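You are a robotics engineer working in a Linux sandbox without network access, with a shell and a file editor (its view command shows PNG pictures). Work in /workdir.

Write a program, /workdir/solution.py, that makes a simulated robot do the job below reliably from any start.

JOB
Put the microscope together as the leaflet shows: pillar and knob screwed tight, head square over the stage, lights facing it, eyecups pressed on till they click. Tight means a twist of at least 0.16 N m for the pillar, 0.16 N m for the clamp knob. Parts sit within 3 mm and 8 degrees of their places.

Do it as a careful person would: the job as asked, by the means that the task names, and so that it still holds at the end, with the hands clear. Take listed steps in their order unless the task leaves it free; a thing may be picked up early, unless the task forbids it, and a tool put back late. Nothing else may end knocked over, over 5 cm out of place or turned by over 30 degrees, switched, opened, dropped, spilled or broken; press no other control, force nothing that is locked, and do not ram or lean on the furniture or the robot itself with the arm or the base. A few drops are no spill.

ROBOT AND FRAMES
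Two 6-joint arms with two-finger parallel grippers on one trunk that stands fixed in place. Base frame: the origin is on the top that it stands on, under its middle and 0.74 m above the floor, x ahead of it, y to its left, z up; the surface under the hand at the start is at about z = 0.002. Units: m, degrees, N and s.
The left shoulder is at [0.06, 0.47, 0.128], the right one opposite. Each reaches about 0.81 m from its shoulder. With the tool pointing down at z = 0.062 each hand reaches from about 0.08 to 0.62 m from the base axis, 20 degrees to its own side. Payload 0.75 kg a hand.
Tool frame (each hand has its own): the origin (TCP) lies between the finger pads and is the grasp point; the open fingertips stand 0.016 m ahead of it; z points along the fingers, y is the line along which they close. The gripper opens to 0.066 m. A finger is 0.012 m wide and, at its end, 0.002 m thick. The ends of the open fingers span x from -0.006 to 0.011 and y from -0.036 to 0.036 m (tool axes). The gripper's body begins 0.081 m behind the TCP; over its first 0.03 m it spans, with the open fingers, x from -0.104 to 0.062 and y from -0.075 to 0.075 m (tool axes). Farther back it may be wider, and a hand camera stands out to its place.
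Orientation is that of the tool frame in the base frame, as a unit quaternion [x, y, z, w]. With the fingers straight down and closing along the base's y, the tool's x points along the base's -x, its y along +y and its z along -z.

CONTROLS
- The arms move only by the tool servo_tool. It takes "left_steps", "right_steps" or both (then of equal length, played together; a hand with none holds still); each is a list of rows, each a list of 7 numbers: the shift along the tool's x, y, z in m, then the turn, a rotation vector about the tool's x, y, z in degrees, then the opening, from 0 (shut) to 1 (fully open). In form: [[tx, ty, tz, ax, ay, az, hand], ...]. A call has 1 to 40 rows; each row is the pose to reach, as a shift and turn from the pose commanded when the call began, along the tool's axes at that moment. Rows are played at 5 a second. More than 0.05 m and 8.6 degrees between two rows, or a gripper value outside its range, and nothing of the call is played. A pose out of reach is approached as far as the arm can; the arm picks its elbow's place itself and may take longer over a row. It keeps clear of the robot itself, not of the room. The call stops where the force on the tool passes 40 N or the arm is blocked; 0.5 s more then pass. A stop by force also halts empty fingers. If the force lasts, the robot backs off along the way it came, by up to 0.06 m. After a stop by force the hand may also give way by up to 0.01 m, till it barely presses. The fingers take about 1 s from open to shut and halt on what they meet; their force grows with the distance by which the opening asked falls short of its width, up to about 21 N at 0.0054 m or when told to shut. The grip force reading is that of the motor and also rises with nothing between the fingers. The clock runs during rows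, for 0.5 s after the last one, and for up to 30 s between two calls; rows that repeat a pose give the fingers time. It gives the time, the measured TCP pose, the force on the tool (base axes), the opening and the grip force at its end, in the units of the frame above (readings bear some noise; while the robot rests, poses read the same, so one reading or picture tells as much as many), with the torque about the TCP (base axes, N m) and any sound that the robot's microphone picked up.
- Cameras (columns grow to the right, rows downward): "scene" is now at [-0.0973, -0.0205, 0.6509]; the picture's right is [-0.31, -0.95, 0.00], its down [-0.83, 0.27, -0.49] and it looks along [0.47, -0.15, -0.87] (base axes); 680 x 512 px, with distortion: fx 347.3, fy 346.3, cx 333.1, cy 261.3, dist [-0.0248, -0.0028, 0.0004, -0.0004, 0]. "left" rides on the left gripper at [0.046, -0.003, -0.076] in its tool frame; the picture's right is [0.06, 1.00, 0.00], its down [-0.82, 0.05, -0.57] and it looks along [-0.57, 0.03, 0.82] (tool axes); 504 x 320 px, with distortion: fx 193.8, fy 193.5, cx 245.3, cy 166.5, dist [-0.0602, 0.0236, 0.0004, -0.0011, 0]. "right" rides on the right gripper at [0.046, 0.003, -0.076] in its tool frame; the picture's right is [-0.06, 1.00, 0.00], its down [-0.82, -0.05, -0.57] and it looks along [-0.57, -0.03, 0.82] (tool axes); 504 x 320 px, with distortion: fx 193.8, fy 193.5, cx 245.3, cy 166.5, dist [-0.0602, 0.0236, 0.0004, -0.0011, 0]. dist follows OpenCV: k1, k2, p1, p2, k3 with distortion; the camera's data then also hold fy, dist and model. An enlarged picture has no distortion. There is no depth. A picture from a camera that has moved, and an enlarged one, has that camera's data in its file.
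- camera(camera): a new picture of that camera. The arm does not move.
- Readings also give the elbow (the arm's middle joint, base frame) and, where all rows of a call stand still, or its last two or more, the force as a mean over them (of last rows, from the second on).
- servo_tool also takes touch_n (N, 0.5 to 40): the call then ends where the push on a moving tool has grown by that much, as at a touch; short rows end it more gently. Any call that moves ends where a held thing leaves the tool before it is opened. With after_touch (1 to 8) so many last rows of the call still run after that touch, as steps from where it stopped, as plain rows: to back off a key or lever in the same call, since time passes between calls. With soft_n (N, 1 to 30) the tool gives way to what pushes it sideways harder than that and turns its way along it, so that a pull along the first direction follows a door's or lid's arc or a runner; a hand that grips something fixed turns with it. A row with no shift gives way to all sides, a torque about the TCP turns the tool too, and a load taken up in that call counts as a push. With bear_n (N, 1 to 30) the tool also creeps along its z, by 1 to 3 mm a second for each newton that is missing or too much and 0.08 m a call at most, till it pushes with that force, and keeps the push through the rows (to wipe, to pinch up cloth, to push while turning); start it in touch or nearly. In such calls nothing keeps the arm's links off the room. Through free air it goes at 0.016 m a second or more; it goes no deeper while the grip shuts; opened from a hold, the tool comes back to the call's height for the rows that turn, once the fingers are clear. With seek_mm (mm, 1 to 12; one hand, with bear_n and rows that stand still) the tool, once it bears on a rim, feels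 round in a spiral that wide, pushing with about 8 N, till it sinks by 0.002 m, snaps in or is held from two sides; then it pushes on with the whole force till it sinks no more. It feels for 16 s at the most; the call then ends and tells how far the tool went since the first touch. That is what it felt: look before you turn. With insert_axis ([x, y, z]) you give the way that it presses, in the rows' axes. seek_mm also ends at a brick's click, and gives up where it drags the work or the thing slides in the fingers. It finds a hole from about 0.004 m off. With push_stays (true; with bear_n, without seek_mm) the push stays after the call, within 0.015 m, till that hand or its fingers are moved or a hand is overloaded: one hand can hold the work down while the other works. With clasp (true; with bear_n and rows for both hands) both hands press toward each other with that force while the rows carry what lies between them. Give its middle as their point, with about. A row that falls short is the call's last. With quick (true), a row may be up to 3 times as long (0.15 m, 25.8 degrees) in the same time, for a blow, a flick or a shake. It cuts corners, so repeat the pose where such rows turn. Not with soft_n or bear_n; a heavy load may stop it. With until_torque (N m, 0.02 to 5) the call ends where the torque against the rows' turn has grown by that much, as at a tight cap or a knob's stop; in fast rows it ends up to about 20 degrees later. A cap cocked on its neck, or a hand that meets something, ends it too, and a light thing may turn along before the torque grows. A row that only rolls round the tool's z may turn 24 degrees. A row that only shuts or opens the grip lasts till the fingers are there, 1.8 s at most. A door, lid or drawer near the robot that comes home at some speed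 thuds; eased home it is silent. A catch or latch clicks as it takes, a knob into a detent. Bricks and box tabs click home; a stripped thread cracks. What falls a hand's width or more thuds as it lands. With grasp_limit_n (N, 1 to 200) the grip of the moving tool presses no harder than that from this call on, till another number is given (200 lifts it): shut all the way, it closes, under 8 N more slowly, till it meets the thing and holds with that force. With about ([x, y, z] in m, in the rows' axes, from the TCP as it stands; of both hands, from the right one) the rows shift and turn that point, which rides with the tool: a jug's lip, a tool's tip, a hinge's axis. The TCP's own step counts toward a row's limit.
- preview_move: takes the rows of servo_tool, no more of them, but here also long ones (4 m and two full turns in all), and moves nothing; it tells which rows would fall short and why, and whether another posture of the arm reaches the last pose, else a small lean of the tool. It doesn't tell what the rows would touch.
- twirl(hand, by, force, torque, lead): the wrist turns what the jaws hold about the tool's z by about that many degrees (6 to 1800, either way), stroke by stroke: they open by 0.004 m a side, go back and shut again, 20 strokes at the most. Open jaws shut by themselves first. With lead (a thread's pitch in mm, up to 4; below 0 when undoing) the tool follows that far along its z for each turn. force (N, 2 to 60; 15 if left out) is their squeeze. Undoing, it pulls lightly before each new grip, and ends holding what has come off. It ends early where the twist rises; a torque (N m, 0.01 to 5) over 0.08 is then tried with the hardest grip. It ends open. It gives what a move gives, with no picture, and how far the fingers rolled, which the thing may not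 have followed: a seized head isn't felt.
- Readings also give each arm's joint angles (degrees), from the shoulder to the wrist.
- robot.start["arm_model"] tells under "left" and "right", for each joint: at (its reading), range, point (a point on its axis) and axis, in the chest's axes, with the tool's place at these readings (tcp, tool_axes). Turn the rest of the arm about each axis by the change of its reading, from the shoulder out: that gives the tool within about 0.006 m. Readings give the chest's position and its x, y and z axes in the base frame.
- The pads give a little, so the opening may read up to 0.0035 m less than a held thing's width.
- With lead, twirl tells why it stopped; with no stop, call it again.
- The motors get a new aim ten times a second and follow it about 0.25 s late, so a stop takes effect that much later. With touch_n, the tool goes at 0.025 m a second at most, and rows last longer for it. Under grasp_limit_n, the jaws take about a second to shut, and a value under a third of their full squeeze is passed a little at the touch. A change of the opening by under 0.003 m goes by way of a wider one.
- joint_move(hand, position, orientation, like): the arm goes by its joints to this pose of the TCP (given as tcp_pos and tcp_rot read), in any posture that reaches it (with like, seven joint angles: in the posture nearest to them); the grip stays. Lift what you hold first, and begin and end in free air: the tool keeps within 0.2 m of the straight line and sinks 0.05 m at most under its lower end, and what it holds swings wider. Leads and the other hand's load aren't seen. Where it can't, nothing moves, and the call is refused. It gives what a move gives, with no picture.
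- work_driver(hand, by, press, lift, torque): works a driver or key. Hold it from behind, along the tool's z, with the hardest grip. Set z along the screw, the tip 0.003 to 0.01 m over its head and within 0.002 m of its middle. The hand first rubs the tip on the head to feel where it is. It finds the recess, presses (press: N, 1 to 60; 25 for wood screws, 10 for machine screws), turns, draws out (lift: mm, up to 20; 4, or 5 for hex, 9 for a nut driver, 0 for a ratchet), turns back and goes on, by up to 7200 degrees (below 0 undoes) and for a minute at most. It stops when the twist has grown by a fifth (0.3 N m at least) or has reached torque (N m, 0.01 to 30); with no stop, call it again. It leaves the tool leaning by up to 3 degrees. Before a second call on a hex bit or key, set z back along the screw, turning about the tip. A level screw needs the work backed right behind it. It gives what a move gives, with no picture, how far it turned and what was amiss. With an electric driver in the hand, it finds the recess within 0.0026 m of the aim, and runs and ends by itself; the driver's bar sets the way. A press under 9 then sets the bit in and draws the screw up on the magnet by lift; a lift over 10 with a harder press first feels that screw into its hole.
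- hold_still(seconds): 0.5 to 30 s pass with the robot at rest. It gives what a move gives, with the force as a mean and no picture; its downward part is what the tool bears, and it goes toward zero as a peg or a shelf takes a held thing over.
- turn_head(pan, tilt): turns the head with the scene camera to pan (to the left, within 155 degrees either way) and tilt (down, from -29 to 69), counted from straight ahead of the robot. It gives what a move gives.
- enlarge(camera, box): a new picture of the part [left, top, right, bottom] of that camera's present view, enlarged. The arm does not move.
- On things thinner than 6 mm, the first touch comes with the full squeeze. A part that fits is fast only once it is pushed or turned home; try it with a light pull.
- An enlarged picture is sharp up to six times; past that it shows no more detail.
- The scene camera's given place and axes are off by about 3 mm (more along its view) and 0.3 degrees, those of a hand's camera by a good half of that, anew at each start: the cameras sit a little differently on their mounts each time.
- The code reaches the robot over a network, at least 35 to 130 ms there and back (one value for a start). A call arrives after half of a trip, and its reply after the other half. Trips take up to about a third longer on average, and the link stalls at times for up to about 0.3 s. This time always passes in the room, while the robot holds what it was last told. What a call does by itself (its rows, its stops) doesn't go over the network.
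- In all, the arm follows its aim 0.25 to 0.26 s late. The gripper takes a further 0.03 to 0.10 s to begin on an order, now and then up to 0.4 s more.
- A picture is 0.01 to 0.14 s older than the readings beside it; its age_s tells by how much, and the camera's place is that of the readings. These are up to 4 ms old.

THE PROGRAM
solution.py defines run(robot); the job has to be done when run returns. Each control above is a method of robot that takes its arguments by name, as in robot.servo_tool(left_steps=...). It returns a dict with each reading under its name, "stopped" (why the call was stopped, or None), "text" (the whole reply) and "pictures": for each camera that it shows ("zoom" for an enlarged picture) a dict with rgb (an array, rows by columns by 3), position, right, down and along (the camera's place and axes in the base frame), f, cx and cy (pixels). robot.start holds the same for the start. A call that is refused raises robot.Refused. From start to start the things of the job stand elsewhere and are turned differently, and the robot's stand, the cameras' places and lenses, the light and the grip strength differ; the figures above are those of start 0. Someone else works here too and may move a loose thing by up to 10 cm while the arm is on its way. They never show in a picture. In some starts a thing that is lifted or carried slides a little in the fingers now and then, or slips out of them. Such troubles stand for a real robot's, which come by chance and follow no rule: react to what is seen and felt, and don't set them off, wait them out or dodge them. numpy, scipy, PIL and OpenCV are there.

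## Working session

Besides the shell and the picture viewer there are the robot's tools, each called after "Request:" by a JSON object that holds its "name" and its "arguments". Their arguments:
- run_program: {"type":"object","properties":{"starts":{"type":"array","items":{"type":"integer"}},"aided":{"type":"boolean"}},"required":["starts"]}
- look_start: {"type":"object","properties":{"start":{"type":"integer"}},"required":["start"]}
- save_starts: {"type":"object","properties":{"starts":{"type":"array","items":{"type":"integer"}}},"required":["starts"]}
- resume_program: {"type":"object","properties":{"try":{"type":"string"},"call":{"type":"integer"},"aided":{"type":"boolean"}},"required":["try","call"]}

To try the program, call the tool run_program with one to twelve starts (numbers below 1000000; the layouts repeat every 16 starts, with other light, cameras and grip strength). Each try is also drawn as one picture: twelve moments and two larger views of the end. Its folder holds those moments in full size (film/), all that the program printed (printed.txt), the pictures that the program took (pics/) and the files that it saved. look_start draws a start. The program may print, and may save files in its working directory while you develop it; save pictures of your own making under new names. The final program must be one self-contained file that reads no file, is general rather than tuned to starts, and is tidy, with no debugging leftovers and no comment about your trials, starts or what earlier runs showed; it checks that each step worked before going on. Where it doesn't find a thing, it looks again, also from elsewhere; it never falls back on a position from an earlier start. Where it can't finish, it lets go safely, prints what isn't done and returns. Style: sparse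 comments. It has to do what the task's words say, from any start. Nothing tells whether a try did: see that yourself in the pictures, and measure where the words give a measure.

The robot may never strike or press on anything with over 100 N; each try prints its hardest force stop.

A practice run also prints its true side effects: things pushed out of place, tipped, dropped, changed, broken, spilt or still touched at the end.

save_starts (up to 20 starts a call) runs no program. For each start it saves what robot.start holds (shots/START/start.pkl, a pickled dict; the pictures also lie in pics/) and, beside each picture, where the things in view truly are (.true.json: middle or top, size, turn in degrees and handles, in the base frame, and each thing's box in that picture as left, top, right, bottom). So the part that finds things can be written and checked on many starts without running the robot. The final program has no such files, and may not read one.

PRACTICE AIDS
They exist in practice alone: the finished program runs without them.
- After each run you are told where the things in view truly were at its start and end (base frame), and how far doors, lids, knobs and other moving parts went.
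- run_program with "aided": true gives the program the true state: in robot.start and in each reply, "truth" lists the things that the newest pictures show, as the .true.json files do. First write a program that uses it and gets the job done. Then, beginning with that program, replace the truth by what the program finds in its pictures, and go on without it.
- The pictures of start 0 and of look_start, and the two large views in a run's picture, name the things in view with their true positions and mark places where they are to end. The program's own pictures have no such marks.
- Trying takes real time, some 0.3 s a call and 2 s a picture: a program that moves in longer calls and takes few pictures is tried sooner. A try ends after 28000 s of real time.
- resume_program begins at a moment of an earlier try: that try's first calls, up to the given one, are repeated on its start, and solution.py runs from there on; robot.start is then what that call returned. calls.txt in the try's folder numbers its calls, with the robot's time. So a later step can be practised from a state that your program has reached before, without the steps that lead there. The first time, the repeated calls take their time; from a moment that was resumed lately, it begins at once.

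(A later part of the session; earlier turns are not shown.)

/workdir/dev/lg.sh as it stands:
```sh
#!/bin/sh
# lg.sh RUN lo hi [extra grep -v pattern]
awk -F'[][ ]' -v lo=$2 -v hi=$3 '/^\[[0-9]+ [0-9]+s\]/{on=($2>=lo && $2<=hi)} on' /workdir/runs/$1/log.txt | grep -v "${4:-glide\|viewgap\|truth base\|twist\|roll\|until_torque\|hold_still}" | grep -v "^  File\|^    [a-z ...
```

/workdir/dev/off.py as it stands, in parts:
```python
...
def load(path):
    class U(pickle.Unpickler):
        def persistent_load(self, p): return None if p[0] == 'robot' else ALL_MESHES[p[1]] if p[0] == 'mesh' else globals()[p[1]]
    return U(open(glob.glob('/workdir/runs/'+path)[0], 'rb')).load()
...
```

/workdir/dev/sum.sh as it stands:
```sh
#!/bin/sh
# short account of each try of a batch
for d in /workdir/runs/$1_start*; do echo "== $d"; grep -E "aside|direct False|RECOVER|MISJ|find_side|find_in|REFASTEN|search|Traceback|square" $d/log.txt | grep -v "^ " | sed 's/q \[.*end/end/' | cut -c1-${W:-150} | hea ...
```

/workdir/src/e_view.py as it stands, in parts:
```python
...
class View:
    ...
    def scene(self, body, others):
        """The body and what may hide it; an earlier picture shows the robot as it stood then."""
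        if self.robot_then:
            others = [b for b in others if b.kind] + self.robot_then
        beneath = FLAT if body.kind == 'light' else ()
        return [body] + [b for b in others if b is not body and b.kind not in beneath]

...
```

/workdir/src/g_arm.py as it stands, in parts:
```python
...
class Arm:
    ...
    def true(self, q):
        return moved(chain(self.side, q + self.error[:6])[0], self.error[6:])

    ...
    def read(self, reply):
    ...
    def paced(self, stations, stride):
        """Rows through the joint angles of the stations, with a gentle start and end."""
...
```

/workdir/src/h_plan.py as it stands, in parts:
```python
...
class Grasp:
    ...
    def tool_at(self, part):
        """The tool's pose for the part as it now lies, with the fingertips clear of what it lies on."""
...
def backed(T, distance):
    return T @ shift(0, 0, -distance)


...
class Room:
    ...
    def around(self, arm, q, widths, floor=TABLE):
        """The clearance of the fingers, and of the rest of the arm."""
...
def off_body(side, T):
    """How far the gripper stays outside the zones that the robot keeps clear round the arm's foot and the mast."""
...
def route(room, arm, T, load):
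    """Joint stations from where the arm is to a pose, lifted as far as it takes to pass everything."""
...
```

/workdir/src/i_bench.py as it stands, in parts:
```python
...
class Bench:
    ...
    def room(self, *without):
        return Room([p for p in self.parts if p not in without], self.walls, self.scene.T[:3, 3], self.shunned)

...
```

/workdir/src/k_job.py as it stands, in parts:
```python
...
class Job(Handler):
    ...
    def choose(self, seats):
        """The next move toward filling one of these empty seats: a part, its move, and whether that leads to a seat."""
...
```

```bash
cd /workdir; cat src/k_job.py
```

```text
# ---------------------------------------------------------------- the job

TURNS = {'pillar': 3, 'knob': 6}
TWIST = {'pillar': 0.27, 'knob': 0.22}  # N m at which the tightening ends
WRIST = 160
MOST_SETBACKS, MOST_SHUFFLES, MOST_MOVES = 14, 12, 80


def place(x, y, z, yaw=0):
    return pose(rot(EZ, yaw), vec(x, y, z) * MM)


class Seat:
    """Where a part belongs on its host, and the heights over that at which it enters and at which it rests unforced."""

    def __init__(self, kind, below, local, entry, rest=0.0):
        self.kind, self.below, self.local, self.entry, self.rest = kind, below, local, entry * MM, rest * MM
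        self.part, self.locked, self.turned = None, False, 0.0

    @property
    def fast(self):
        return self.part is not None and (self.locked or not self.rest)

    @property
    def T(self):
        return (self.below.part or self.below).T @ self.local

    @property
    def ideal(self):
        """The seat's pose when all that is below it stands square."""
        return self.below.ideal @ self.local if self.below else self.part.T

    def miss(self, part, ideal=False):
        """How far the part is off this seat: its shift, and its tilt and turn in degrees."""
        d = inv(self.ideal if ideal else self.T) @ part.T
        turn = 0 if self.kind in ROUND else wrap(2 * heading(d[:3, 0])) / 2 if self.kind == 'head' else heading(d[:3, 0])
        return d[:3, 3], angle(d[:3, 2], EZ), turn

    def holds(self, part):
        offset, tilt, turn = self.miss(part)
        offset[2] -= np.clip(offset[2], -2.5 * MM, self.rest)
        offset[0] *= 0.2 if self.kind == 'bracket' else 1
        return norm(offset) < 2.6 * MM and tilt < 6 and abs(turn) < (20 if self.kind == 'light' else 7)

    def askew(self, mm):
        offset, _, turn = self.miss(self.part, ideal=True)
        return abs(offset[0]) > mm * MM or abs(turn) > 2 * mm


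def seats_on(base):
    """The leaflet's steps, each a list of seats."""
    ground = Seat('base', None, None, 0)
    ground.part = base
    bracket = Seat('bracket', ground, place(0, STAGE, 115.3), 53)
    head = Seat('head', bracket, place(0, 0, -11.5), 42.3)
    eyepieces = [Seat('eyepiece', head, place(x, 0, 84.2), 18.8) for x in (-TUBE, TUBE)]
    return [[Seat('plate', ground, place(0, STAGE, 18.7), 2.5)],
            [Seat('light', ground, place(x, STAGE, 19.8, yaw), 9) for x, yaw in ((SOCKET, 180), (-SOCKET, 0))],
            [Seat('pillar', ground, place(0, STUD, 20.7), 10, 4.5)],
            [bracket], [Seat('knob', ground, place(0, STUD, 160), 9, 8)], [head], eyepieces,
            [Seat('eyecup', seat, place(0, 0, 32.8), 6.4, 3) for seat in eyepieces]]


class Job(Handler):
    def __init__(self, robot):
        super().__init__(robot)
        self.steps = seats_on(self.base)
        self.seats = [seat for step in self.steps for seat in step]
        self.head = next(seat for seat in self.seats if seat.kind == 'head')
        self.intent, self.latest, self.squarings, self.shuffles = None, None, 0, 0

    def guesses(self):
        seats = [s for s in self.seats if not s.part and s.below.part in self.parts]
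        return super().guesses() + [(s.kind, s.T, 0.15) for s in seats]

    def take_stock(self):
        """Notes which seats are filled."""
        for seat in self.seats:
            if seat.part and (seat.part.parent is None or not seat.below.part):
                seat.part.attach(None)
                seat.part = None
            if not seat.part and seat.below.part in self.parts:
                for part in self.loose():
                    if part.kind == seat.kind and seat.holds(part) and not seat.part:
                        part.attach(seat.below.part)
                        seat.part = part

    def regrip(self, arm, T, newtons):
        """Lets go of a screwed part, winds the wrist back, and takes hold again at this tool pose."""
        arm.grip(arm.grasp.width + 0.011)
        arm.roll(-WRIST)
        arm.settle(pose(tool_axes(-EZ, arm.T[:3, 1]), T[:3, 3]), 1.3)
        arm.grip(0, newtons)

    def stroke(self, arm, seat, to, stride=23):
        """Turns the part along its thread; tells whether it met resistance."""
        before = arm.q[5]
        stopped = arm.roll(to, stride, until_torque=0.1)
        seat.turned += arm.q[5] - before
        arm.drags += [] if stopped else [arm.torque[2]]
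        return stopped

    def catches(self, arm, seat):
        """Starts the thread, and tries it with a light pull."""
        self.stroke(arm, seat, WRIST, 12)
        T = arm.T
        arm.glide(raised(T, 0.004), 0.003, touching=True)
        caught = arm.T[2, 3] < T[2, 3] + 2.2 * MM
        arm.relax()
        return caught

    def tighten(self, arm, seat):
        """Turns on in small steps till the twist at rest stays high."""
        twists, start = [0, 0], arm.q[5]
        while arm.q[5] < start + 100 or np.mean(twists[-2:]) > 0.08:
            twists.append(arm.twist(4 if np.mean(twists[-2:]) < 0.05 else 1.5 if twists[-1] < 0.35 else 0))
            stalled = len(twists) > 14 and np.mean(twists[-12:]) > 0.2
            if stalled or np.mean(twists[-3:]) > TWIST[seat.kind] and min(twists[-3:]) > 0.17:
                return True
            if len(twists) > 70:
                break
        seat.turned += arm.q[5] - start
        return False

    def screw(self, arm, seat):
        """Runs the part down its thread, stroke by stroke, and tightens it."""
        whole, stopped = 360 * TURNS[seat.kind], False
        grip = seat.T @ shift(0, 0, arm.grasp.tool[2, 3])
        for _ in range(TURNS[seat.kind] + 7):
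            left = whole - seat.turned
            near = stopped or -40 < left < 50
            self.regrip(arm, raised(grip, max(left, 0) / whole * seat.rest), 200 if near else 8)
            if near and self.tighten(arm, seat):
                arm.grip(arm.grasp.opening)
                return True
            stopped = not near and self.stroke(arm, seat, min(WRIST, arm.q[5] + left - 35) if left > 0 else WRIST, 23 if left > 0 else 8)
        return False

    def click(self, arm):
        for newtons in (8, 12, 16):
            if not arm.clicked:
                arm.press(newtons)
        return arm.clicked

    def square(self, arm, seat):
        """Swings the head and the bracket square over the stage, by the seated part in the hand."""
        part, head = arm.held, self.head
        arm.relax()
        for _ in range(3):
            self.look(arm, {part: held_doubt(arm, 0.2)} | stack_doubts(seat.below.part), np.vstack([corners(part), corners(head.part)]))
            if not head.askew(0.8):
                break
            offset, _, turn = head.miss(head.part, ideal=True)
            arm.settle(shift(-offset[0] * head.ideal[:3, 0]) @ turned(arm.T, EZ, -turn, head.part.T[:3, 3]), 0.7, part.local[:3, 3])

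    def insert(self, arm, seat, goal):
        """Puts the held part into its seat, or on its thread."""
        part, host, screwed = arm.held, seat.below.part, seat.kind in SCREWED
        local = inv(host.T) @ goal
        if screwed:
            local = local @ pose(rot(EZ, arm.near(goal @ inv(part.local))[5] + WRIST - 10))
        height = lambda: seat.miss(part)[0][2]
        enough = seat.rest + max(2.5 * MM, (seat.entry - seat.rest) / 2)
        for attempt in range(3):
            self.hover(arm, host, local, seat.entry + 0.008)
            if screwed and angle(part.local[:3, 2], -EZ) > 4.5 + len(self.shunned):
                raise Trouble(f'the {seat.kind} sits crooked in the fingers')
            arm.clicked, seat.locked, seat.turned = False, False, 0.0
            self.lower(arm, host, local, seat.entry, seat.rest, 3 if screwed else 5)
            if height() > (enough if attempt else np.inf) or seat.rest + 0.005 < height() < enough:
                arm.press(6, seek_mm=6)
            if height() < enough and (self.catches(arm, seat) if screwed else not seat.rest or self.click(arm)):
                return
            arm.relax()
            self.lift(arm, seat.entry + 0.012 - height())
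        raise Trouble(f'the {seat.kind} does not go in')

    def fasten(self, arm, seat):
        """Screws, presses or swings the part home if it needs that, lets go, and looks whether it sits right."""
        part, seat.part = arm.held, arm.held
        if not seat.fast:
            seat.locked = self.screw(arm, seat) if seat.kind in SCREWED else self.click(arm)
        if seat is self.head or seat.kind == 'eyecup' and self.squarings:
            self.square(arm, seat)
        self.let_go(arm, seat.below.part)
        hanging, height = part.local, seat.miss(part)[0][2]
        subjects = {part: doubt(0.4, 0.4) if seat.locked else doubt(2, 3)} | stack_doubts(seat.below.part)
        part.local = seat.local if seat.locked else raised(hanging, -np.clip(height - seat.rest, 0, None))
        try:
            self.look(arm, subjects, corners(part))
        except Lost:
            part.local = part.local if seat.locked else hanging
            self.look(arm, subjects, corners(part))
        if not seat.locked and not seat.holds(part):
            part.attach(None)
            raise Trouble(f'the {seat.kind} does not sit right')
        if not seat.fast:
            raise Trouble(f'the {seat.kind} is not fast yet')

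    def refasten(self, seat):
        site = Site(self.room(seat.part), seat.part, twins(seat.kind, seat.part.T))
        move = best_move(site, Anywhere(), self.holds(seat.part)[1])
        if not move.arm:
            raise Trouble(f'the {seat.kind} cannot be taken')
        self.pick(seat.part, move)
        move.arm.clicked = False
        self.fasten(move.arm, seat)

    def size_up(self, part):
        if part not in self.inspected and (part.kind == 'light' or abs(part.T[2, 2]) < 0.9):
            self.inspect(part)

    def swap(self, part, seats):
        """A move that puts the first light into the other socket, if the second one can then be fitted."""
        for taken in (s for s in self.seats if s.kind == part.kind == 'light' and s.part):
            first, before = taken.part, taken.part.T
            first.T = seats[0].T
            works = self.plan(part, [taken.T])[1].arm
            first.T = before
            _, move, direct = self.plan(first, [seats[0].T])
            if works and direct and move.arm:
                first.attach(None)
                taken.part = None
                return first, move, True
        return None

    def choose(self, seats):
        """The next move toward filling one of these empty seats: a part, its move, and whether that leads to a seat."""
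        kind = seats[0].kind
        parts = sorted((p for p in self.loose() if p.kind == kind), key=lambda p: (p is not self.latest, len(self.resting_on(p))))
        for other in self.resting_on(parts[0]):
            self.size_up(other)
            move = self.aside(other)
            if move.arm:
                return other, move, False
        for part in parts:
            self.size_up(part)
            elsewhere = [s for s in seats if norm(s.miss(part)[0]) > 0.01] or seats
            _, move, direct = self.plan(part, [T for s in elsewhere for T in twins(kind, s.T)])
            if move.arm:
                return part, move, direct
        goals = [T for s in seats for T in twins(kind, s.T)]
        for cramped, part in itertools.product((False, True), parts):
            if part is self.latest and not cramped:
                choice = self.swap(part, seats)
                if choice:
                    return choice
                others = self.in_the_way(part, Body(part.mesh, goals[0]), lambda gone: self.plan(part, goals, gone)[1].arm)
            else:
                others = itertools.chain([part], self.in_the_way(part, part, lambda gone: self.graspable(part, cramped, gone)))
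            for other in others:
                move = self.aside(other, cramped)
                if move.arm:
                    return other, move, False
        raise Trouble(f'the {kind} cannot be taken')

    def next_move(self):
        """What to do next, as a method and its argument; None when all is done."""
        self.take_stock()
        for arm in self.arms.values():
            if arm.held:
                return self.put_aside, arm
        if self.base in self.missing:
            return self.search, 'base'
        for seats in self.steps:
            for seat in seats:
                if seat.part and not seat.fast:
                    return self.refasten, seat
            if not all(seat.part for seat in seats):
                return self.fill, [seat for seat in seats if not seat.part]
        if self.head.askew(1.6 + 0.2 * self.squarings) and self.squarings < 4:
            self.squarings += 1
            return self.refasten, self.steps[-1][self.squarings % 2]
        return None

    def fill(self, seats):
        """Makes one move toward filling one of these seats."""
        if not any(p.kind == seats[0].kind for p in self.loose()):
            return self.search(seats[0].kind)
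        part, move, direct = self.choose(seats)
        arm, self.shuffles = move.arm, 0 if direct else self.shuffles + 1
        if self.shuffles > MOST_SHUFFLES:
            raise Trouble(f'no way was found to bring the {seats[0].kind} to its place')
        self.pick(part, move)
        self.latest = part
        self.lift(arm, max([0.03] + [s.entry + 0.012 for s in self.seats if s.below.part and norm(s.miss(part)[0]) < s.entry + 0.01 and s.kind == part.kind]))
        seat = min(seats, key=lambda s: norm(s.T[:3, 3] - move.end[:3, 3]))
        if norm(seat.T[:3, 3] - move.end[:3, 3]) > 0.005:
            return self.set_down(arm, move.end)
        self.insert(arm, seat, raised(move.end, -2 * MM))
        if direct:
            return self.fasten(arm, seat)
        self.let_go(arm)
        self.look(arm, {part: doubt(2, 3)}, corners(part))

    def withdraw(self, arm):
        """Gets the hand clear after a setback, leaving a seated part where it is."""
        arm.read(self.robot.hold_still(seconds=0.5))
        part = arm.held
        seat = next((s for s in self.seats if part and s.part is part), None)
        if seat:
            self.let_go(arm, seat.below.part)
        elif part and arm.width > arm.grasp.width * 0.5 and arm.opening == 0:
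            arm.relax()
            self.lift(arm, 0.065)
        elif arm.grasp and arm.T[2, 3] < 0.28:
            if part:
                arm.held = None
                self.forget(part)
            arm.relax()
            arm.grip(max(arm.opening, arm.grasp.opening))
            self.back_off(arm)

    def recover(self, trouble):
        if self.intent is not None:
            self.shunned.append(self.intent)
        self.intent = None
        for arm in self.arms.values():
            self.withdraw(arm)
        lost = getattr(trouble, 'part', None)
        kept = [self.base] + [seat.part for seat in self.seats if seat.locked] + [arm.held for arm in self.arms.values()]
        if lost in self.parts and lost not in kept + [p.parent for p in self.parts]:
            self.forget(lost)
        self.review()

    def assemble(self):
        setbacks, trouble, checked = 0, None, False
        for _ in range(MOST_MOVES):
            try:
                if trouble:
                    self.recover(trouble)
                trouble = None
                move = self.next_move()
                if move:
                    checked = False
                    move[0](move[1])
                elif checked:
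                    return
                else:
                    self.review()
                    checked = True
            except Misjudged:
                self.intent = None
            except (Trouble, self.robot.Refused) as error:
                print(f'Setback: {error}.')
                setbacks, trouble = setbacks + 1, error
                if setbacks > MOST_SETBACKS:
                    return

    def leave(self):
        """Empties the hands and takes them away."""
        for arm in self.arms.values():
            for action in self.withdraw, self.put_aside, self.park:
                try:
                    if arm.held or action == self.park:
                        action(arm)
                except (Trouble, self.robot.Refused) as error:
                    print(f'While leaving: {error}.')


def run(robot):
    job = Job(robot)
    try:
        job.survey()
        job.assemble()
        job.leave()
    except (Trouble, robot.Refused) as error:
        print(f'Could not begin: {error}.')
    undone = [seat.kind for seat in job.seats if not seat.fast]
    print('Not fitted: ' + ', '.join(undone) + '.' if undone else 'The microscope is put together.')
```

```bash
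cd /workdir; W=220 dev/lg.sh 032_start60 160 215
```

```text
[160 204s]   look r hand [ 0.6 -0.6 -0.1] [-0.1  0.1 -0.1] | light q=0.87 [ 0.4 -0.6 -0. ] [-0.   0.1 -0.6] | base q=0.83 [ 0.1 -0.1  0. ] [ 0.  0. -0.]
[160 204s] fasten ('light', array([ 0.1,  0.1, -1. ]), array([ 0.2, -0.7]), []) 
[160 204s] ==== STEP light
[164 210s]   look r hand [ 0.5 -0.5  1.9] [-0.  -0.4 -0.1] | light q=0.90 [-0.4 -0.2  0.2] [-1.9  2.  -0.4]
[164 210s] inspect None 
[164 210s] plan light at [150.9  25.    8.2] cost 6.73 direct False right lean -97.5 depth 4.5 open 32 q [ 78.3  35.4  78.3  -0.1  67.5 -63.1] -> [ -0.2  18.1 107.3  -2.8  56.5  73.1] end [ 440.4 -464.9   13.9] cpu 10
[171 225s]   look r hand [0.7 1.1 0.1] [0.1 0.  0. ] | light q=0.85 [-0.5 -0.3  1.9] [-0.7 -2.3 -0.4]
[175 229s]   look r hand [-0.1 -0.1 -0.4] [0. 0. 0.] | light q=0.83 [ 0.2  0.1 -0.3] [ 0.1 -0.   0.1]
[184 240s] pick light width 14.6 of 15.6 cpu 3
[192 252s]   look r hand [-1.7  3.3 -2.7] [ 0.5  0.3 -0.1] | light q=0.81 [ 2.6 -0.7 -1.1] [-0.2 -1.  -0.9]
[197 256s]   look r hand [-0.7  1.4  1. ] [-0.5 -0.1  0.2] | light q=0.87 [-1.1  0.  -0.7] [-0.2  0.9  0.1]
[197 256s]   before lower: in hand [25.1 -0.7  5.7] [-82.5   0.8]
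[200 262s]     > servo_tool {'bear_n': 2} F [1.8, -0.55, 4.56] Tq [-0.01, -0.08, 0.05] w 0.0145 | 
[200 262s] lower -0.6 
[206 265s]   look r hand [ 0.4 -0.2  0.4] [0.  0.3 0.1] | light q=0.90 [-2.7  0.4 -4.2] [ -2.5 -16.1  -0.6]
[206 265s] set_down None cpu 4
[206 265s] ==== STEP light
[206 265s] plan light at [ 436.3 -500.     8.5] cost 3.90 direct True right lean -52.5 depth 4.5 open 32 q [-17.5  30.6  96.2  30.2  79.2  41.3] -> [ 80.9   8.4 134.5 -74.6  55.8 129.9] end [ 266.1 -189.6   24. ] cpu 8
[208 277s]     > servo_tool {} F [-1.0, 0.5, 1.9] Tq [-0.46, -0.13, 0.03] w 0.0315 | stops so far: 1, the hardest at 44 N / stopped in row 9 (right hand): the force on the tool passed its limit at 44 N (the readings are 
[208 277s] RECOVER Trouble('the right arm was stopped: stopped in row 9 (right hand): the force on the tool passed its limit at 44 N (the readings are from after the stop); the commanded pose is now the measured one') 
[210 279s]     > servo_tool {} F [-0.4, 1.1, -1.5] Tq [-0.05, 0.07, 0.0] w 0.0315 | stops so far: 1, the hardest at 44 N
[211 280s]     > servo_tool {} F [1.71, -0.51, -1.5] Tq [-0.03, 0.06, 0.01] w 0.0315 | stops so far: 1, the hardest at 44 N
[212 281s]     > servo_tool {} F [-4.2, 1.9, -1.3] Tq [0.01, -0.13, 0.02] w 0.0315 | stops so far: 1, the hardest at 44 N
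[214 285s]     > servo_tool {} F [2.8, -0.9, 2.7] Tq [-0.01, -0.07, -0.06] w 0.0315 | stops so far: 1, the hardest at 44 N
```

```bash
cd /workdir; W=170 N=14 dev/sum.sh 032; for d in runs/032_*; do tail -1 $d/log.txt; done
```

```text
== /workdir/runs/032_start32
[61 92s] aside light at [304.  -14.   14.4] none 
[61 92s] aside light at [254.2 -61.4   9.9] none 
[61 92s] aside light at [304.  -14.   14.4] left lean -60 depth 2.5 open 25 end [114.7  44.5   8.6] cpu 11
[99 158s]   find_side turned 31 up [-0.  1.  0.] lowest -1.0
[99 158s] plan light at [139.5  18.4   6.9] cost 6.53 direct False right lean -52.5 depth 4.5 open 32 end [ 308.2 -246.4   23.8] cpu 15
[163 264s] aside light at [254.2 -61.4   9.9] none 
[163 264s] aside light at [254.2 -61.4   9.9] right lean -120 depth 2.5 open 26 end [ 175.  -176.8   12.7] cpu 13
[194 329s] plan light at [ 141.1 -179.6    8.1] cost 7.36 direct False right lean -52.5 depth 4.5 open 32 end [ 307.9 -246.3   23.9] cpu 10
[389 591s] plan knob at [368.2  38.8  12.6] cost 2.33 direct False right lean -15.0 depth 10.0 open 49 end [ 460. -400.    2.] cpu 5
[538 800s] square (array([0.3, 0.6, 1.2]), -0.1465829224248978) cpu 4
[644 926s] plan eyecup at [444.3  44.4  10.4] cost 2.74 direct False left lean 15.0 depth 8.0 open 54 end [160.  40.   2.] cpu 6
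== /workdir/runs/032_start33
[15 10s] aside pillar at [ 89.7 -60.   75. ] right lean 7.5 depth 13.0 open 46 end [ 100. -240.    2.] cpu 5
[43 71s] find_in_hand [-11.1   0.5  92.3] [ 7.9 -0.6] 
[138 186s] plan light at [349.3   2.8   8.6] cost 6.55 direct False right lean -67.5 depth 2.5 open 32 end [ 269.4 -477.3    7. ] cpu 11
[315 428s] plan knob at [386.3  51.8  12.6] cost 2.52 direct False left lean -7.5 depth 10.0 open 49 end [260.  60.   2.] 
[475 653s] square (array([-0.5,  0.5,  1.3]), -0.033898399954566116) cpu 4
[546 733s] plan eyecup at [447.4  45.3  10.4] cost 2.31 direct False left lean -7.5 depth 8.0 open 54 end [260.  80.   2.] cpu 7
== /workdir/runs/032_start34
[59 86s] plan light at [387.5  78.6   7.9] cost 6.50 direct False right lean -90.0 depth 7.0 open 32 end [124.9  60.2   7. ] cpu 14
[128 183s] plan light at [485.6  94.9   8.9] cost 6.54 direct False left lean -75.0 depth 4.5 open 32 end [138.1  87.5   9.6] cpu 8
[232 320s] plan pillar at [344.3 143.1  74.9] cost 2.73 direct False left lean 7.5 depth 13.0 open 46 end [180.  40.   2.] 
[503 692s] square (array([ 0.3, -0.1,  1.9]), -0.8560073913594692) 
== /workdir/runs/032_start35
[59 85s] plan light at [ 221.9 -363.4    7.4] cost 8.32 direct False right lean 60.0 depth 2.5 open 32 end [ 69.9 118.1   7. ] cpu 12
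[132 192s] aside light at [430.9 -26.1   8.4] none 
[132 192s] aside light at [430.9 -26.1   8.4] right lean 90 depth 2.5 open 22 end [ 315.1 -459.3    7. ] cpu 6
[160 238s] plan light at [ 279.2 -460.3    7.5] cost 6.64 direct False right lean 67.5 depth 7.0 open 32 end [ 300.3 -404.9    7. ] cpu 12
[343 490s] plan knob at [502.8 -55.3  12.5] cost 2.69 direct False right lean -15.0 depth 10.0 open 49 end [260.  60.   2.] 
[497 702s] square (array([0.4, 0.3, 1.9]), -0.01329354364338542) cpu 4
[609 833s] plan eyecup at [435.8  41.5  10.4] cost 2.21 direct False left lean -7.5 depth 8.0 open 54 end [260.  60.   2.] cpu 4
== /workdir/runs/032_start38
[99 151s] plan light at [393.  -43.1  18.5] cost 7.01 direct False right lean -90.0 depth 2.5 open 32 end [ 370.6 -426.1   10.4] cpu 10
[169 253s] plan pillar at [461.9 192.6  16.3] cost 5.49 direct False left lean -52.5 depth 13.0 open 46 end [160. -40.   2.] 
[317 450s] plan knob at [277.8  98.   12.6] cost 2.89 direct False left lean 15.0 depth 10.0 open 49 end [160.  40.   2.] cpu 3
[463 660s] square (array([0.5, 0.4, 0.7]), -0.14813328966954487) 
[579 795s] plan eyecup at [390.7  78.2  10.4] cost 2.99 direct False left lean 15.0 depth 8.0 open 54 end [160.  40.   2.] cpu 5
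== /workdir/runs/032_start39
[22 45s] aside light at [308.9 101.   12.8] none 
[73 109s] plan light at [242.6 193.1  10.1] cost 7.10 direct False left lean 112.5 depth 4.5 open 32 end [154.4 -92.5  10.2] cpu 12
[76 124s] RECOVER Lost('the head is not where it was') 
[92 133s] plan light at [242.6 193.1  10.1] cost 7.09 direct False left lean 82.5 depth 4.5 open 32 end [  65.6 -107.5   10.2] cpu 12
[161 234s] plan light at [304.9 102.1  10.8] cost 7.71 direct False left lean -52.5 depth 4.5 open 32 end [ 309.5 -138.5   24. ] cpu 10
[239 343s] find_in_hand [-6.2 -0.1 29.2] [14.   0.3] 
[247 352s] find_in_hand [-7.  -0.3 27.7] [16.5  0. ] 
[263 369s] find_in_hand [-6.9 -0.2 28.2] [15.8 -0. ] 
[271 379s] find_in_hand [-6.4 -0.3 28.3] [15.2  0. ] cpu 3
[517 722s] square (array([-0.1,  0.7,  1. ]), -0.7066041490736552) 
[598 823s] plan eyecup at [464.9   1.2  10.4] cost 2.96 direct False left lean -22.5 depth 8.0 open 54 end [160. -40.   2.] 
[665 904s] plan eyecup at [393.3 111.6  10.3] cost 2.23 direct False left lean 7.5 depth 8.0 open 54 end [260.  60.   2.] 
== /workdir/runs/032_start45
[91 123s] plan light at [ 431.8 -101.2    6.6] cost 5.85 direct False right lean 45.0 depth 2.5 open 32 end [ 336.  -252.9   23.9] cpu 16
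[167 230s] plan pillar at [257.9  87.   16. ] cost 5.65 direct False left lean -52.5 depth 13.0 open 46 end [ 160. -160.    2.] 
[250 327s] RECOVER Trouble('the pillar sits crooked in the fingers') 
[266 343s] aside pillar at [ 264.2 -558.2  292.9] right lean 0.0 depth 13.0 open 46  -> [ 74.4 -17.3 136.9   2.6  57.2 -19.1] end [ 120. -240.    2.] 
[399 517s] RECOVER Trouble('the bracket does not sit right') 
[472 592s] plan knob at [502.   48.7  12.6] cost 2.88 direct False left lean -15.0 depth 10.0 open 49 end [180. -60.   2.] 
[646 828s] square (array([0.4, 0.8, 2. ]), -0.04833782089173155) cpu 4
[756 964s] plan eyecup at [462.4 -34.1  10.4] cost 3.56 direct False left lean -22.5 depth 8.0 open 54 end [160. -60.   2.] cpu 3
== /workdir/runs/032_start46
[142 200s] aside pillar at [468.  -92.9  15.5] right lean -82.5 depth 13.0 open 46 end [  26. -220.   17.] cpu 6
[169 236s] plan pillar at [  99.4 -216.    13.7] cost 5.47 direct False right lean 45.0 depth 10.0 open 46 end [ 160. -180.    2.] 
[288 402s] RECOVER Trouble('the right arm was stopped: stopped in row 13 (right hand): the held thing left the tool; the commanded pose is now the measured one') 
[466 638s] square (array([-0. ,  0.2,  1.9]), -0.574417773925461) 
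[541 720s] plan eyecup at [419.7 -87.8  10.4] cost 4.19 direct False left lean -30.0 depth 8.0 open 54 end [ 140. -140.    2.] 
[609 804s] plan eyecup at [448.8 128.   10.4] cost 2.69 direct False left lean 15.0 depth 8.0 open 54 end [140.  40.   2.] cpu 8
== /workdir/runs/032_start47
[23 47s] aside light at [101.  -51.3   8.9] none 
[95 127s] plan light at [101.  -51.3   8.9] cost 10.41 direct False right lean 82.5 depth 4.5 open 32 end [85.7 68.1  9.8] cpu 17
[169 252s] plan pillar at [251.4 105.8  74.9] cost 2.89 direct False left lean -15.0 depth 13.0 open 46 end [160.  20.   2.] cpu 6
[452 656s] square (array([0.2, 0.7, 1. ]), -0.9657363642500627) 
== /workdir/runs/032_start53
[22 51s] RECOVER Lost('the plate is not where it was') 
[115 156s] aside light at [230.3 -68.9  19.2] none 
[115 156s] aside light at [230.3 -68.9  19.2] left lean -90 depth 2.5 open 26 end [405.8  68.3   9.8] cpu 8
[149 213s] plan light at [441.3  62.5  10.5] cost 5.94 direct False left lean -90.0 depth 4.5 open 32 end [429.9  73.7   9.8] cpu 8
[333 473s] plan knob at [296.8 101.8  12.5] cost 2.46 direct False left lean 0.0 depth 10.0 open 49 end [300.  40.   2.] 
[496 704s] square (array([0.1, 0.8, 1.4]), -0.18890834439636706) cpu 4
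== /workdir/runs/032_start57
[54 75s] plan light at [497.8 -13.5   8.6] cost 6.93 direct False right lean 105.0 depth 4.5 open 32 end [ 154.3 -132.2   10. ] cpu 12
[174 256s] plan pillar at [456.   49.3  74.9] cost 3.18 direct False left lean 15.0 depth 13.0 open 46 end [120. -80.   2.] cpu 4
[456 647s] square (array([0.3, 0.5, 3.4]), -0.056972851010172576) cpu 4
== /workdir/runs/032_start60
[22 42s] aside light at [ 124.7 -181.1   12.4] right lean -75.0 depth 2.5 open 32 end [ 405.2 -505.4    8.5] cpu 5
[55 79s]   find_side turned 23 up [-0.  1. -0.] lowest 0.5
[87 110s] plan light at [ 442.1 -502.9    7.8] cost 7.43 direct False right lean -60.0 depth 4.5 open 32 end [ 266.4 -189.6   23.9] cpu 9
[164 210s] plan light at [150.9  25.    8.2] cost 6.73 direct False right lean -97.5 depth 4.5 open 32 end [ 440.4 -464.9   13.9] cpu 10
[208 277s] RECOVER Trouble('the right arm was stopped: stopped in row 9 (right hand): the force on the tool passed its limit at 44 N (the readings are from after the stop
[398 506s] RECOVER Trouble('the knob sits crooked in the fingers') 
[414 521s] aside knob at [ 267.8 -558.6  291.7] right lean 0.0 depth 10.0 open 49  -> [ -7.1  -4.4 139.7  -0.3  57.1   3.1] end [ 260. -500.    2.] 
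[513 668s] RECOVER Lost('the head is not where it was') 
[570 726s] square (array([0.2, 0.1, 1.6]), -0.12058140897852354) cpu 4
[683 856s] plan eyecup at [385.2  -4.9  10.4] cost 2.63 direct False left lean -7.5 depth 8.0 open 54 end [300.   0.   2.] cpu 4
[728 1024s] END
[660 866s] END
[652 860s] END
[692 930s] END
[656 885s] END
[742 987s] END
[838 1066s] END
[687 896s] END
[604 826s] END
[648 873s] END
[604 817s] END
[765 948s] END
```

```bash
cd /workdir; ls runs/032_start60 | tr '\n' ' ' | cut -c1-1800; echo; sed -n 200,212p runs/032_start60/calls.txt | cut -c1-400; ls runs/032_start60/film; cat dev/looks.py dev/off.py
```

```text
calls.txt film film.png log.txt look0022.jpg look0028.jpg look0031.jpg look0042.jpg look0046.jpg look0055.jpg look0060.jpg look0063.jpg look0073.jpg look0077.jpg look0087.jpg look0094.jpg look0097.jpg look0108.jpg look0112.jpg look0122.jpg look0128.jpg look0131.jpg look0141.jpg look0145.jpg look0160.jpg look0164.jpg look0171.jpg look0175.jpg look0192.jpg look0197.jpg look0206.jpg look0230.jpg look0233.jpg look0244.jpg look0248.jpg look0258.jpg look0264.jpg look0269.jpg look0278.jpg look0282.jpg look0334.jpg look0340.jpg look0343.jpg look0352.jpg look0356.jpg look0375.jpg look0380.jpg look0384.jpg look0394.jpg look0398.jpg look0420.jpg look0424.jpg look0433.jpg look0438.jpg look0441.jpg look0450.jpg look0454.jpg look0509.jpg look0535.jpg look0538.jpg look0548.jpg look0552.jpg look0564.jpg look0570.jpg look0576.jpg look0583.jpg look0586.jpg look0594.jpg look0598.jpg look0612.jpg look0618.jpg look0621.jpg look0631.jpg look0635.jpg look0647.jpg look0654.jpg look0657.jpg look0666.jpg look0671.jpg look0683.jpg look0694.jpg look0698.jpg look0711.jpg look0721.jpg look0728.jpg look0731.jpg look0740.jpg look0744.jpg look0754.jpg map0015.jpg map0224.jpg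 map0414.jpg map0529.jpg map0765.jpg pics printed.txt solution.py step_bracket_334.pkl step_eyecup_647.pkl step_eyecup_683.pkl step_eyecup_721.pkl step_eyepiece_576.pkl step_eyepiece_612.pkl step_head_509.pkl step_head_529.pkl step_knob_375.pkl step_knob_433.pkl step_light_122.pkl step_light_160.pkl step_light_206.pkl step_light_224.pkl step_light_87.pkl step_pillar_258.pkl step_plate_15.pkl step_plate_55.pkl 

200 261.6 s servo_tool
201 262.6 s servo_tool
202 263.8 s servo_tool
203 265.4 s servo_tool
204 265.5 s camera
205 265.6 s enlarge
206 265.6 s enlarge
207 273.9 s enlarge
208 276.7 s servo_tool
209 277.8 s hold_still
210 278.8 s servo_tool
211 279.8 s servo_tool
212 281.4 s servo_tool
00_0s.png
01_57s.png
02_103s.png
03_169s.png
04_251s.png
05_336s.png
06_485s.png
07_541s.png
08_668s.png
09_743s.png
10_871s.png
11_949s.png
import sys,glob,cv2,re,os,numpy as np
if os.path.exists('/tmp/a.png'): os.remove('/tmp/a.png')
d=sys.argv[1]; num=lambda f:int(re.findall(r'look(\d+)',f)[0])
fs=sorted(glob.glob(f'/workdir/runs/{d}/look*.jpg'))
if ',' in sys.argv[2]: fs=[f for f in fs if num(f) in eval(sys.argv[2])]
else: fs=[f for f in fs if int(sys.argv[2])<=num(f)<=int(sys.argv[-1])]
ims=[cv2.putText(cv2.imread(f),str(num(f)),(5,20),0,.7,(0,0,255),2) for f in fs]
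W=max(i.shape[1] for i in ims)
cv2.imwrite('/tmp/a.png',np.vstack([np.pad(i,((0,0),(0,W-i.shape[1]),(0,0))) for i in ims]))
import os; os.environ['OMP_NUM_THREADS']=os.environ['OPENBLAS_NUM_THREADS']='1'
exec(open('/workdir/dev/lib.py').read())
class Fake:
    def __init__(s,n): s.start=pickle.load(open(f'/workdir/shots/{n}/start.pkl','rb'))
def offline(n):
    b=Job(Fake(n)); L=pickle.load(open(f'/workdir/dev/layout{n}.pkl','rb'))
    
    for k,T in L['parts']:
        p=next(p for p in b.missing if p.kind==k); p.T=T; b.missing.remove(p); b.parts.append(p)
    b.walls=L['walls']; b.spots=L['spots']; b.scene=Body(None,L['cam'])
    for arm in b.arms.values():
        T=pointing_down(arm.side,PARK[arm.side]); arm.note(T,arm.joints(T))
    def inspect(p):
        t=cKDTree(np.vstack([apply(o.T,o.mesh.skin) for o in b.parts if o.kind=='rack']))
        while lowest(p)<0 or (t.query(apply(p.T,p.mesh.skin))[0]<0.0012).sum()>6: p.T=shift(unit(b.scene.T[:3,3]-p.middle)*0.0005)@p.T
        b.inspected.append(p)
    b.inspect=inspect
    return b
ALL_MESHES = dict(MESHES, palm=PALM, f0=FINGERS[0], f1=FINGERS[1], link=LINK)
def load(path):
    class U(pickle.Unpickler):
        def persistent_load(self, p): return None if p[0] == 'robot' else ALL_MESHES[p[1]] if p[0] == 'mesh' else globals()[p[1]]
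    return U(open(glob.glob('/workdir/runs/'+path)[0], 'rb')).load()
def S(x,y,z,yaw=0): return pose(rot(EZ,yaw),vec(x,y,z)*MM)
def pic(run,name):
    d=f'/workdir/runs/{run}/pics/{name}'; j=json.load(open(d+'.json')); j['rgb']=cv2.imread(d+'.png')[...,::-1].copy()
    if 'f' not in j: j['f']=j['fx']
    return j
def names(run): return sorted(os.path.basename(f)[:-4] for f in glob.glob(f'/workdir/runs/{run}/pics/*.png'))
def chart_at(run,b,first):
    ns=names(run); k=[i for i,n in enumerate(ns) if int(n.split('_')[0])==first][0]
    return [view_of(pic(run,n),b.scene,b.scene.white) for n in ns[k:k+10]]
```

```bash
cd /workdir; cat > /tmp/t1.py <<'E'
exec(open('/workdir/dev/off.py').read())
b=load('032_start60/step_light_206*')
arm=b.arms['right']
print('q',arm.q,'T',arm.T[:3,3]*1000)
seats=[s for s in b.steps[1] if not s.part]
part,move,direct=b.choose(seats)
g=move.grasp
part.T=move.start; arm.opening=g.opening
T=backed(g.tool_at(part),g.standoff)
st=route(b.room(),arm,T,np.zeros((0,3)))
print(np.array(st))
for q in arm.paced(st,0.04):
    P=arm.true(q); print(q, P[:3,3]*1000, P[:3,2], np.array(b.room().around(arm,q,(arm.opening,)))*1000, off_body('right',P)*1000)
for p in b.parts: print(p.kind,p.middle*1000)
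E
python /tmp/t1.py; python dev/looks.py 032_start60 197,206,230,233
```

```text
q [ -0.73  13.63 104.79  -2.5   62.64  73.35] T [ 444.95 -485.9    62.28]
[[ -0.73  13.63 104.79  -2.5   62.64  73.35]
 [ -0.73  11.99 103.01  -2.48  66.06  73.31]
 [-20.38  26.74  88.7   28.25  90.23  45.07]
 [-20.38  29.39  90.58  28.37  86.31  42.78]]
[ -0.73  12.06 103.09  -2.48  65.91  73.31] [ 444.98 -485.9    81.02] [ 0.01 -0.   -1.  ] [20. 26.] 216.5634833568042
[ -3.76  14.27 100.8    2.27  69.79  68.95] [ 442.87 -491.28   77.32] [-0.05  0.08 -1.  ] [20. 26.] 218.23840988440506
[-6.83 16.57 98.57  7.05 73.56 64.55] [ 441.81 -495.96   74.39] [-0.1   0.17 -0.98] [20. 26.] 220.33700706762528
[-9.83 18.82 96.38 11.76 77.26 60.22] [ 441.89 -500.3    73.2 ] [-0.13  0.26 -0.96] [20. 26.] 222.21058574573854
[-12.78  21.03  94.24  16.36  80.88  55.99] [ 443.04 -504.77   73.65] [-0.15  0.36 -0.92] [20. 26.] 224.01006589478013
[-15.65  23.19  92.15  20.85  84.41  51.86] [ 445.12 -509.76   75.59] [-0.16  0.45 -0.88] [20. 26.] 226.81910127606636
[-18.45  25.29  90.11  25.22  87.85  47.84] [ 447.88 -515.57   78.86] [-0.15  0.54 -0.83] [20. 26.] 230.45778573946518
[-20.38  27.72  89.4   28.29  88.77  44.22] [ 450.37 -520.35   70.73] [-0.15  0.6  -0.79] [20. 26.] 232.0520305032942
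[-20.38  29.39  90.58  28.37  86.31  42.78] [ 450.12 -520.31   51.87] [-0.15  0.6  -0.79] [20. 26.] 229.83730615740433
rack [282.25 -99.1   11.8 ]
base [ 304.61 -241.31   17.19]
bracket [ 280.53 -522.16   23.23]
pillar [ 422.73 -112.13   74.93]
head [ 184.24 -370.75   52.8 ]
light [ 272.39 -288.98   55.14]
light [ 436.3  -500.05    8.5 ]
plate [ 269.1  -243.94   22.17]
eyecup [232.69   9.7   10.39]
knob [154.25 -85.81  12.45]
eyecup [385.16  -4.91  10.39]
eyepiece [ 336.8  -414.4    20.53]
eyepiece [ 422.72 -400.08   20.55]
```

View /tmp/a.png

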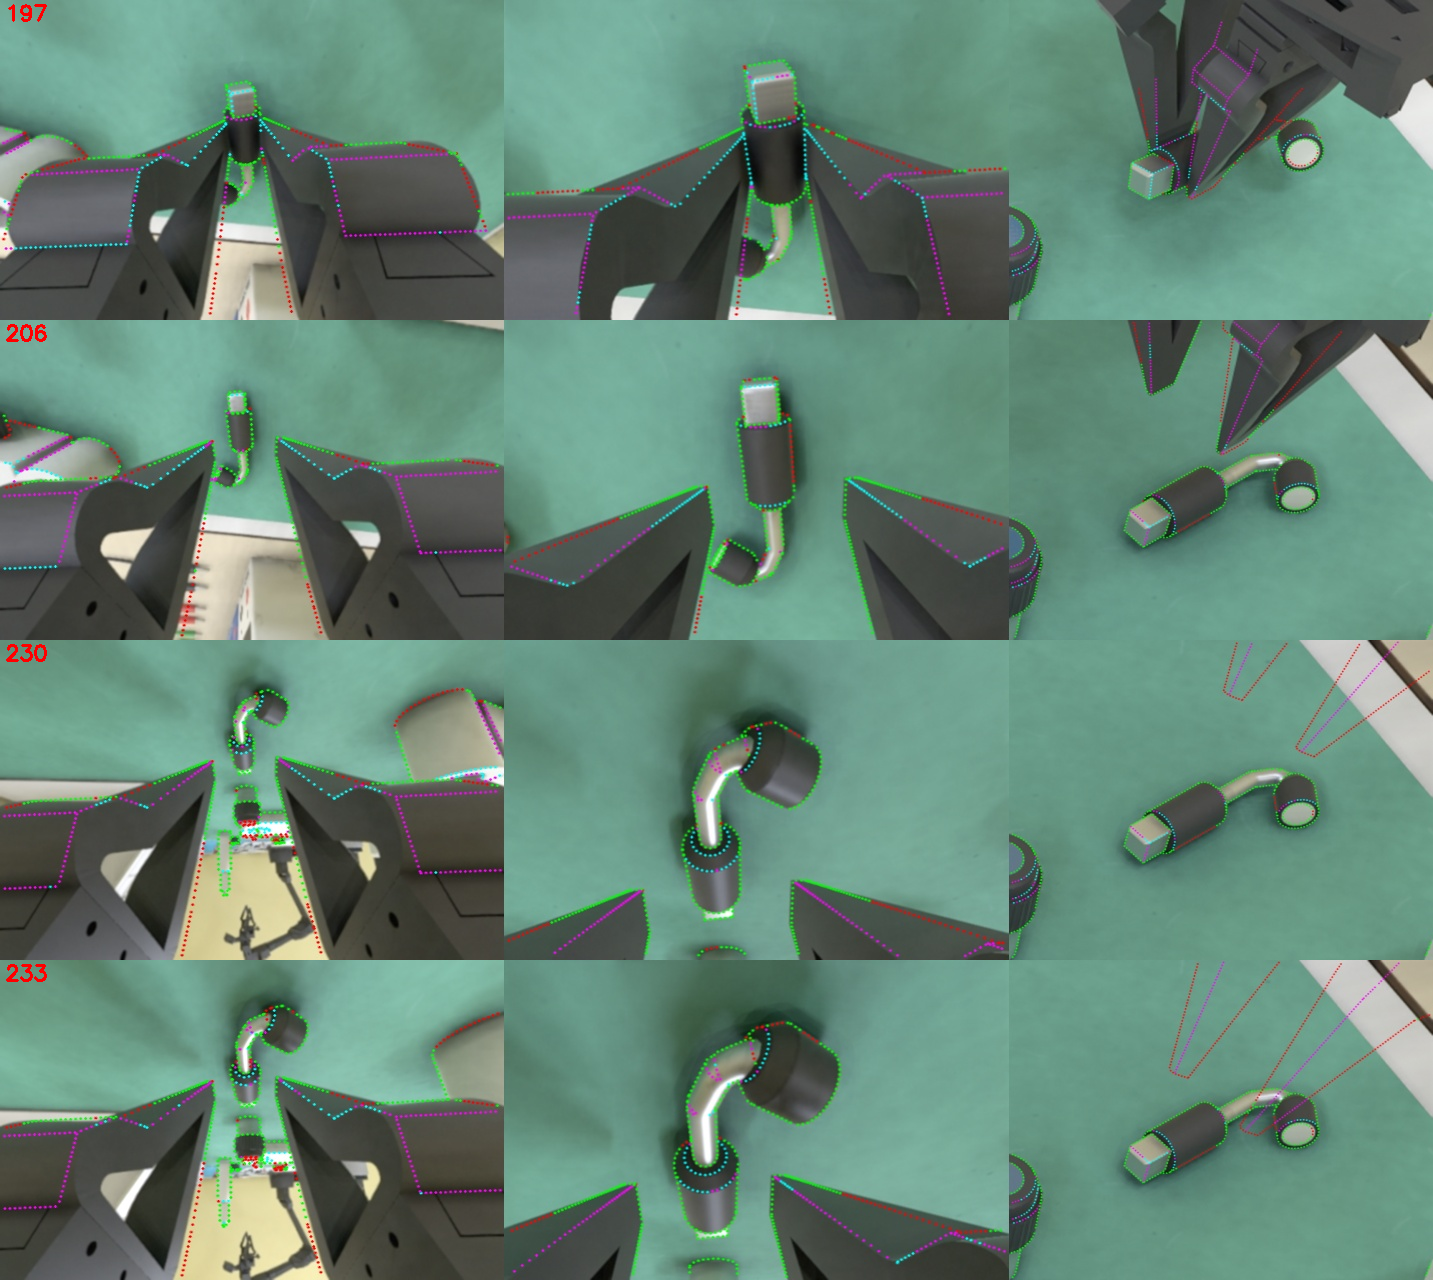

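```bash
cd /workdir; ls runs/032_start60/pics | sed -n 1,12p; python - <<'E'
import cv2,numpy as np,glob
fs=['runs/032_start60/film/04_251s.png','runs/032_start60/film/05_336s.png']
ims=[cv2.imread(f) for f in fs]; print([i.shape for i in ims])
sc=sorted(glob.glob('runs/032_start60/pics/*_scene.png'))[0]
a=cv2.imread(sc); m=cv2.imread('runs/032_start60/map0015.jpg')
h=560
rs=lambda i:cv2.resize(i,(i.shape[1]*h//i.shape[0],h))
r1=np.hstack([rs(ims[0]),rs(ims[1])]); r2=np.hstack([rs(a),rs(m)])
W=max(r1.shape[1],r2.shape[1])
cv2.imwrite('/tmp/a.png',np.vstack([np.pad(r,((0,0),(0,W-r.shape[1]),(0,0))) for r in (r1,r2)]))
E
```

```text
000_left.json
000_left.png
000_right.json
000_right.png
000_scene.json
000_scene.png
005_scene.json
005_scene.png
006_scene.json
006_scene.png
007_zoom.json
007_zoom.png
[(400, 640, 3), (400, 640, 3)]
```

View /tmp/a.png

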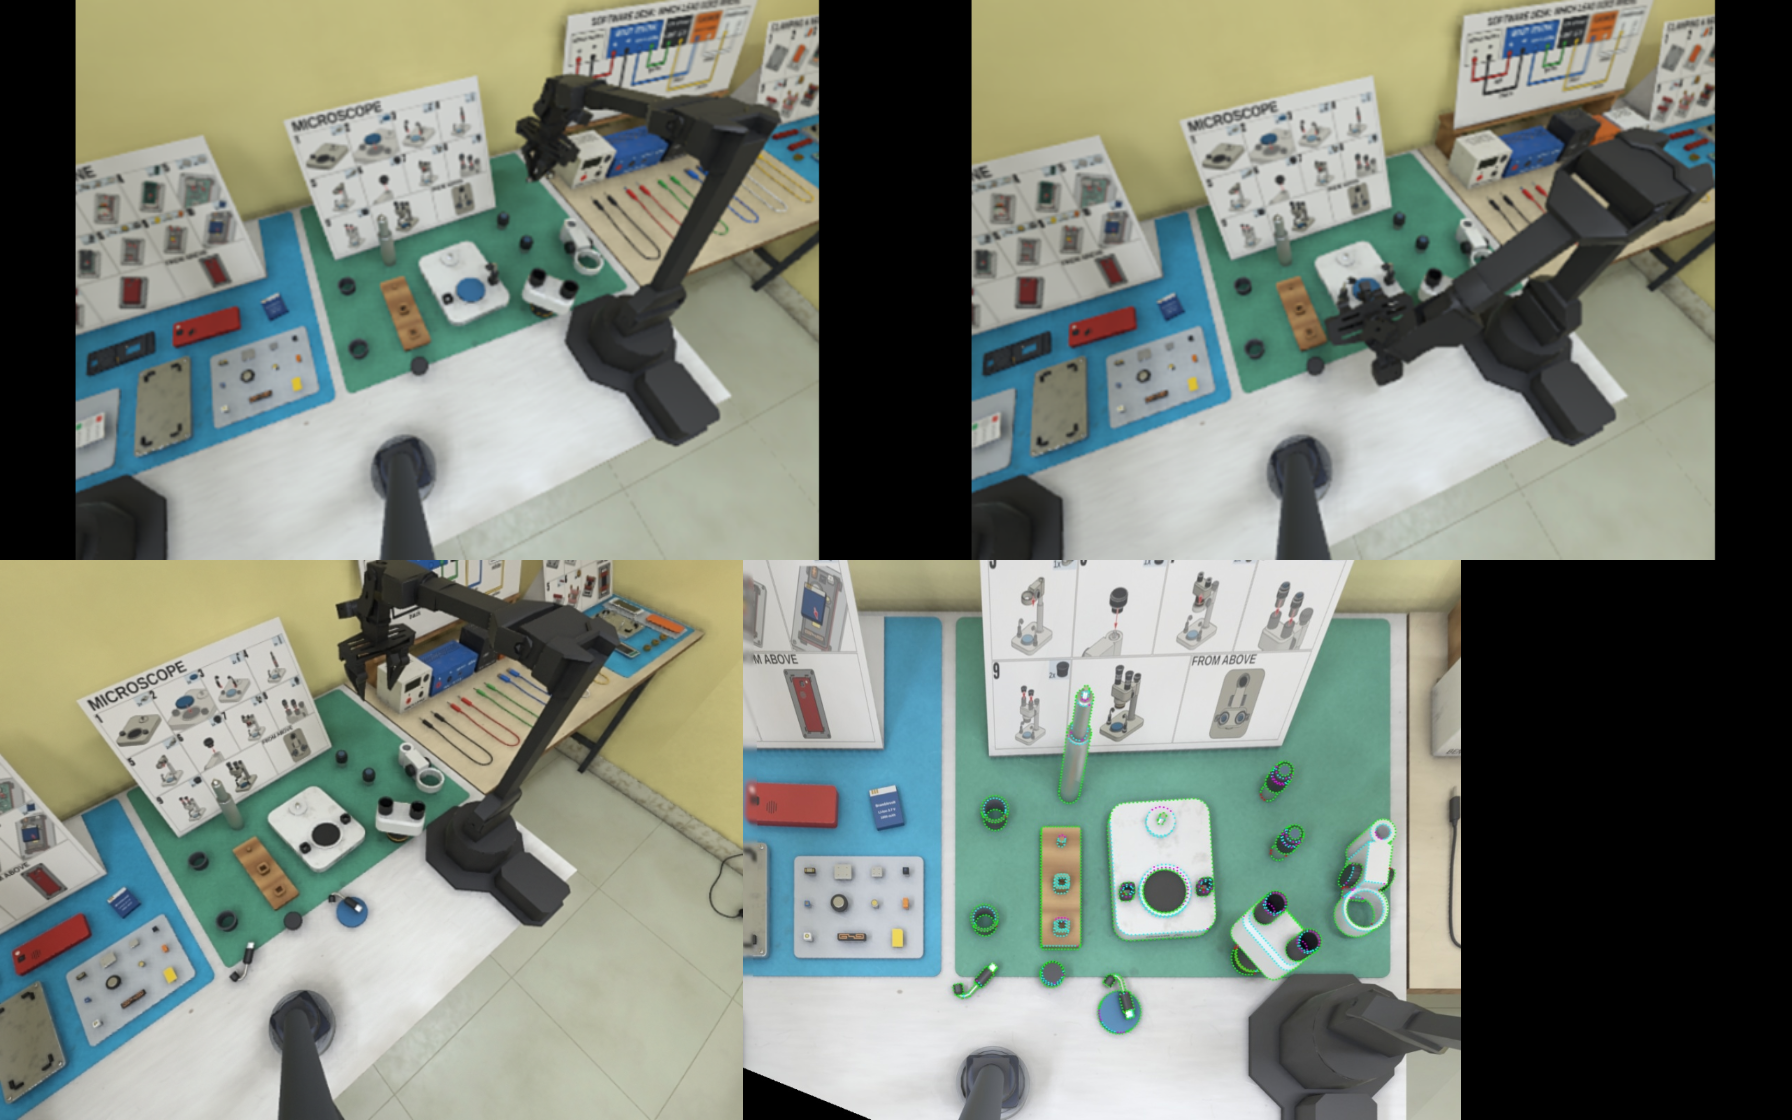

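```bash
cd /workdir; ls shots; python - <<'E'
import cv2,numpy as np,glob
ims=[]
for n in range(16):
    f=glob.glob(f'shots/{n}/pics/*scene.png')
    i=cv2.imread(f[0]) if f else np.zeros((512,680,3),np.uint8)
    i=cv2.resize(i[:400],(476,280),interpolation=cv2.INTER_AREA); cv2.putText(i,str(n),(5,25),0,.8,(0,0,255),2); ims.append(i)
cv2.imwrite('/tmp/a.png',np.vstack([np.hstack(ims[k:k+4]) for k in range(0,16,4)]))
E
```

```text
0
1
10
11
12
13
14
15
2
3
4
5
6
7
8
9
```

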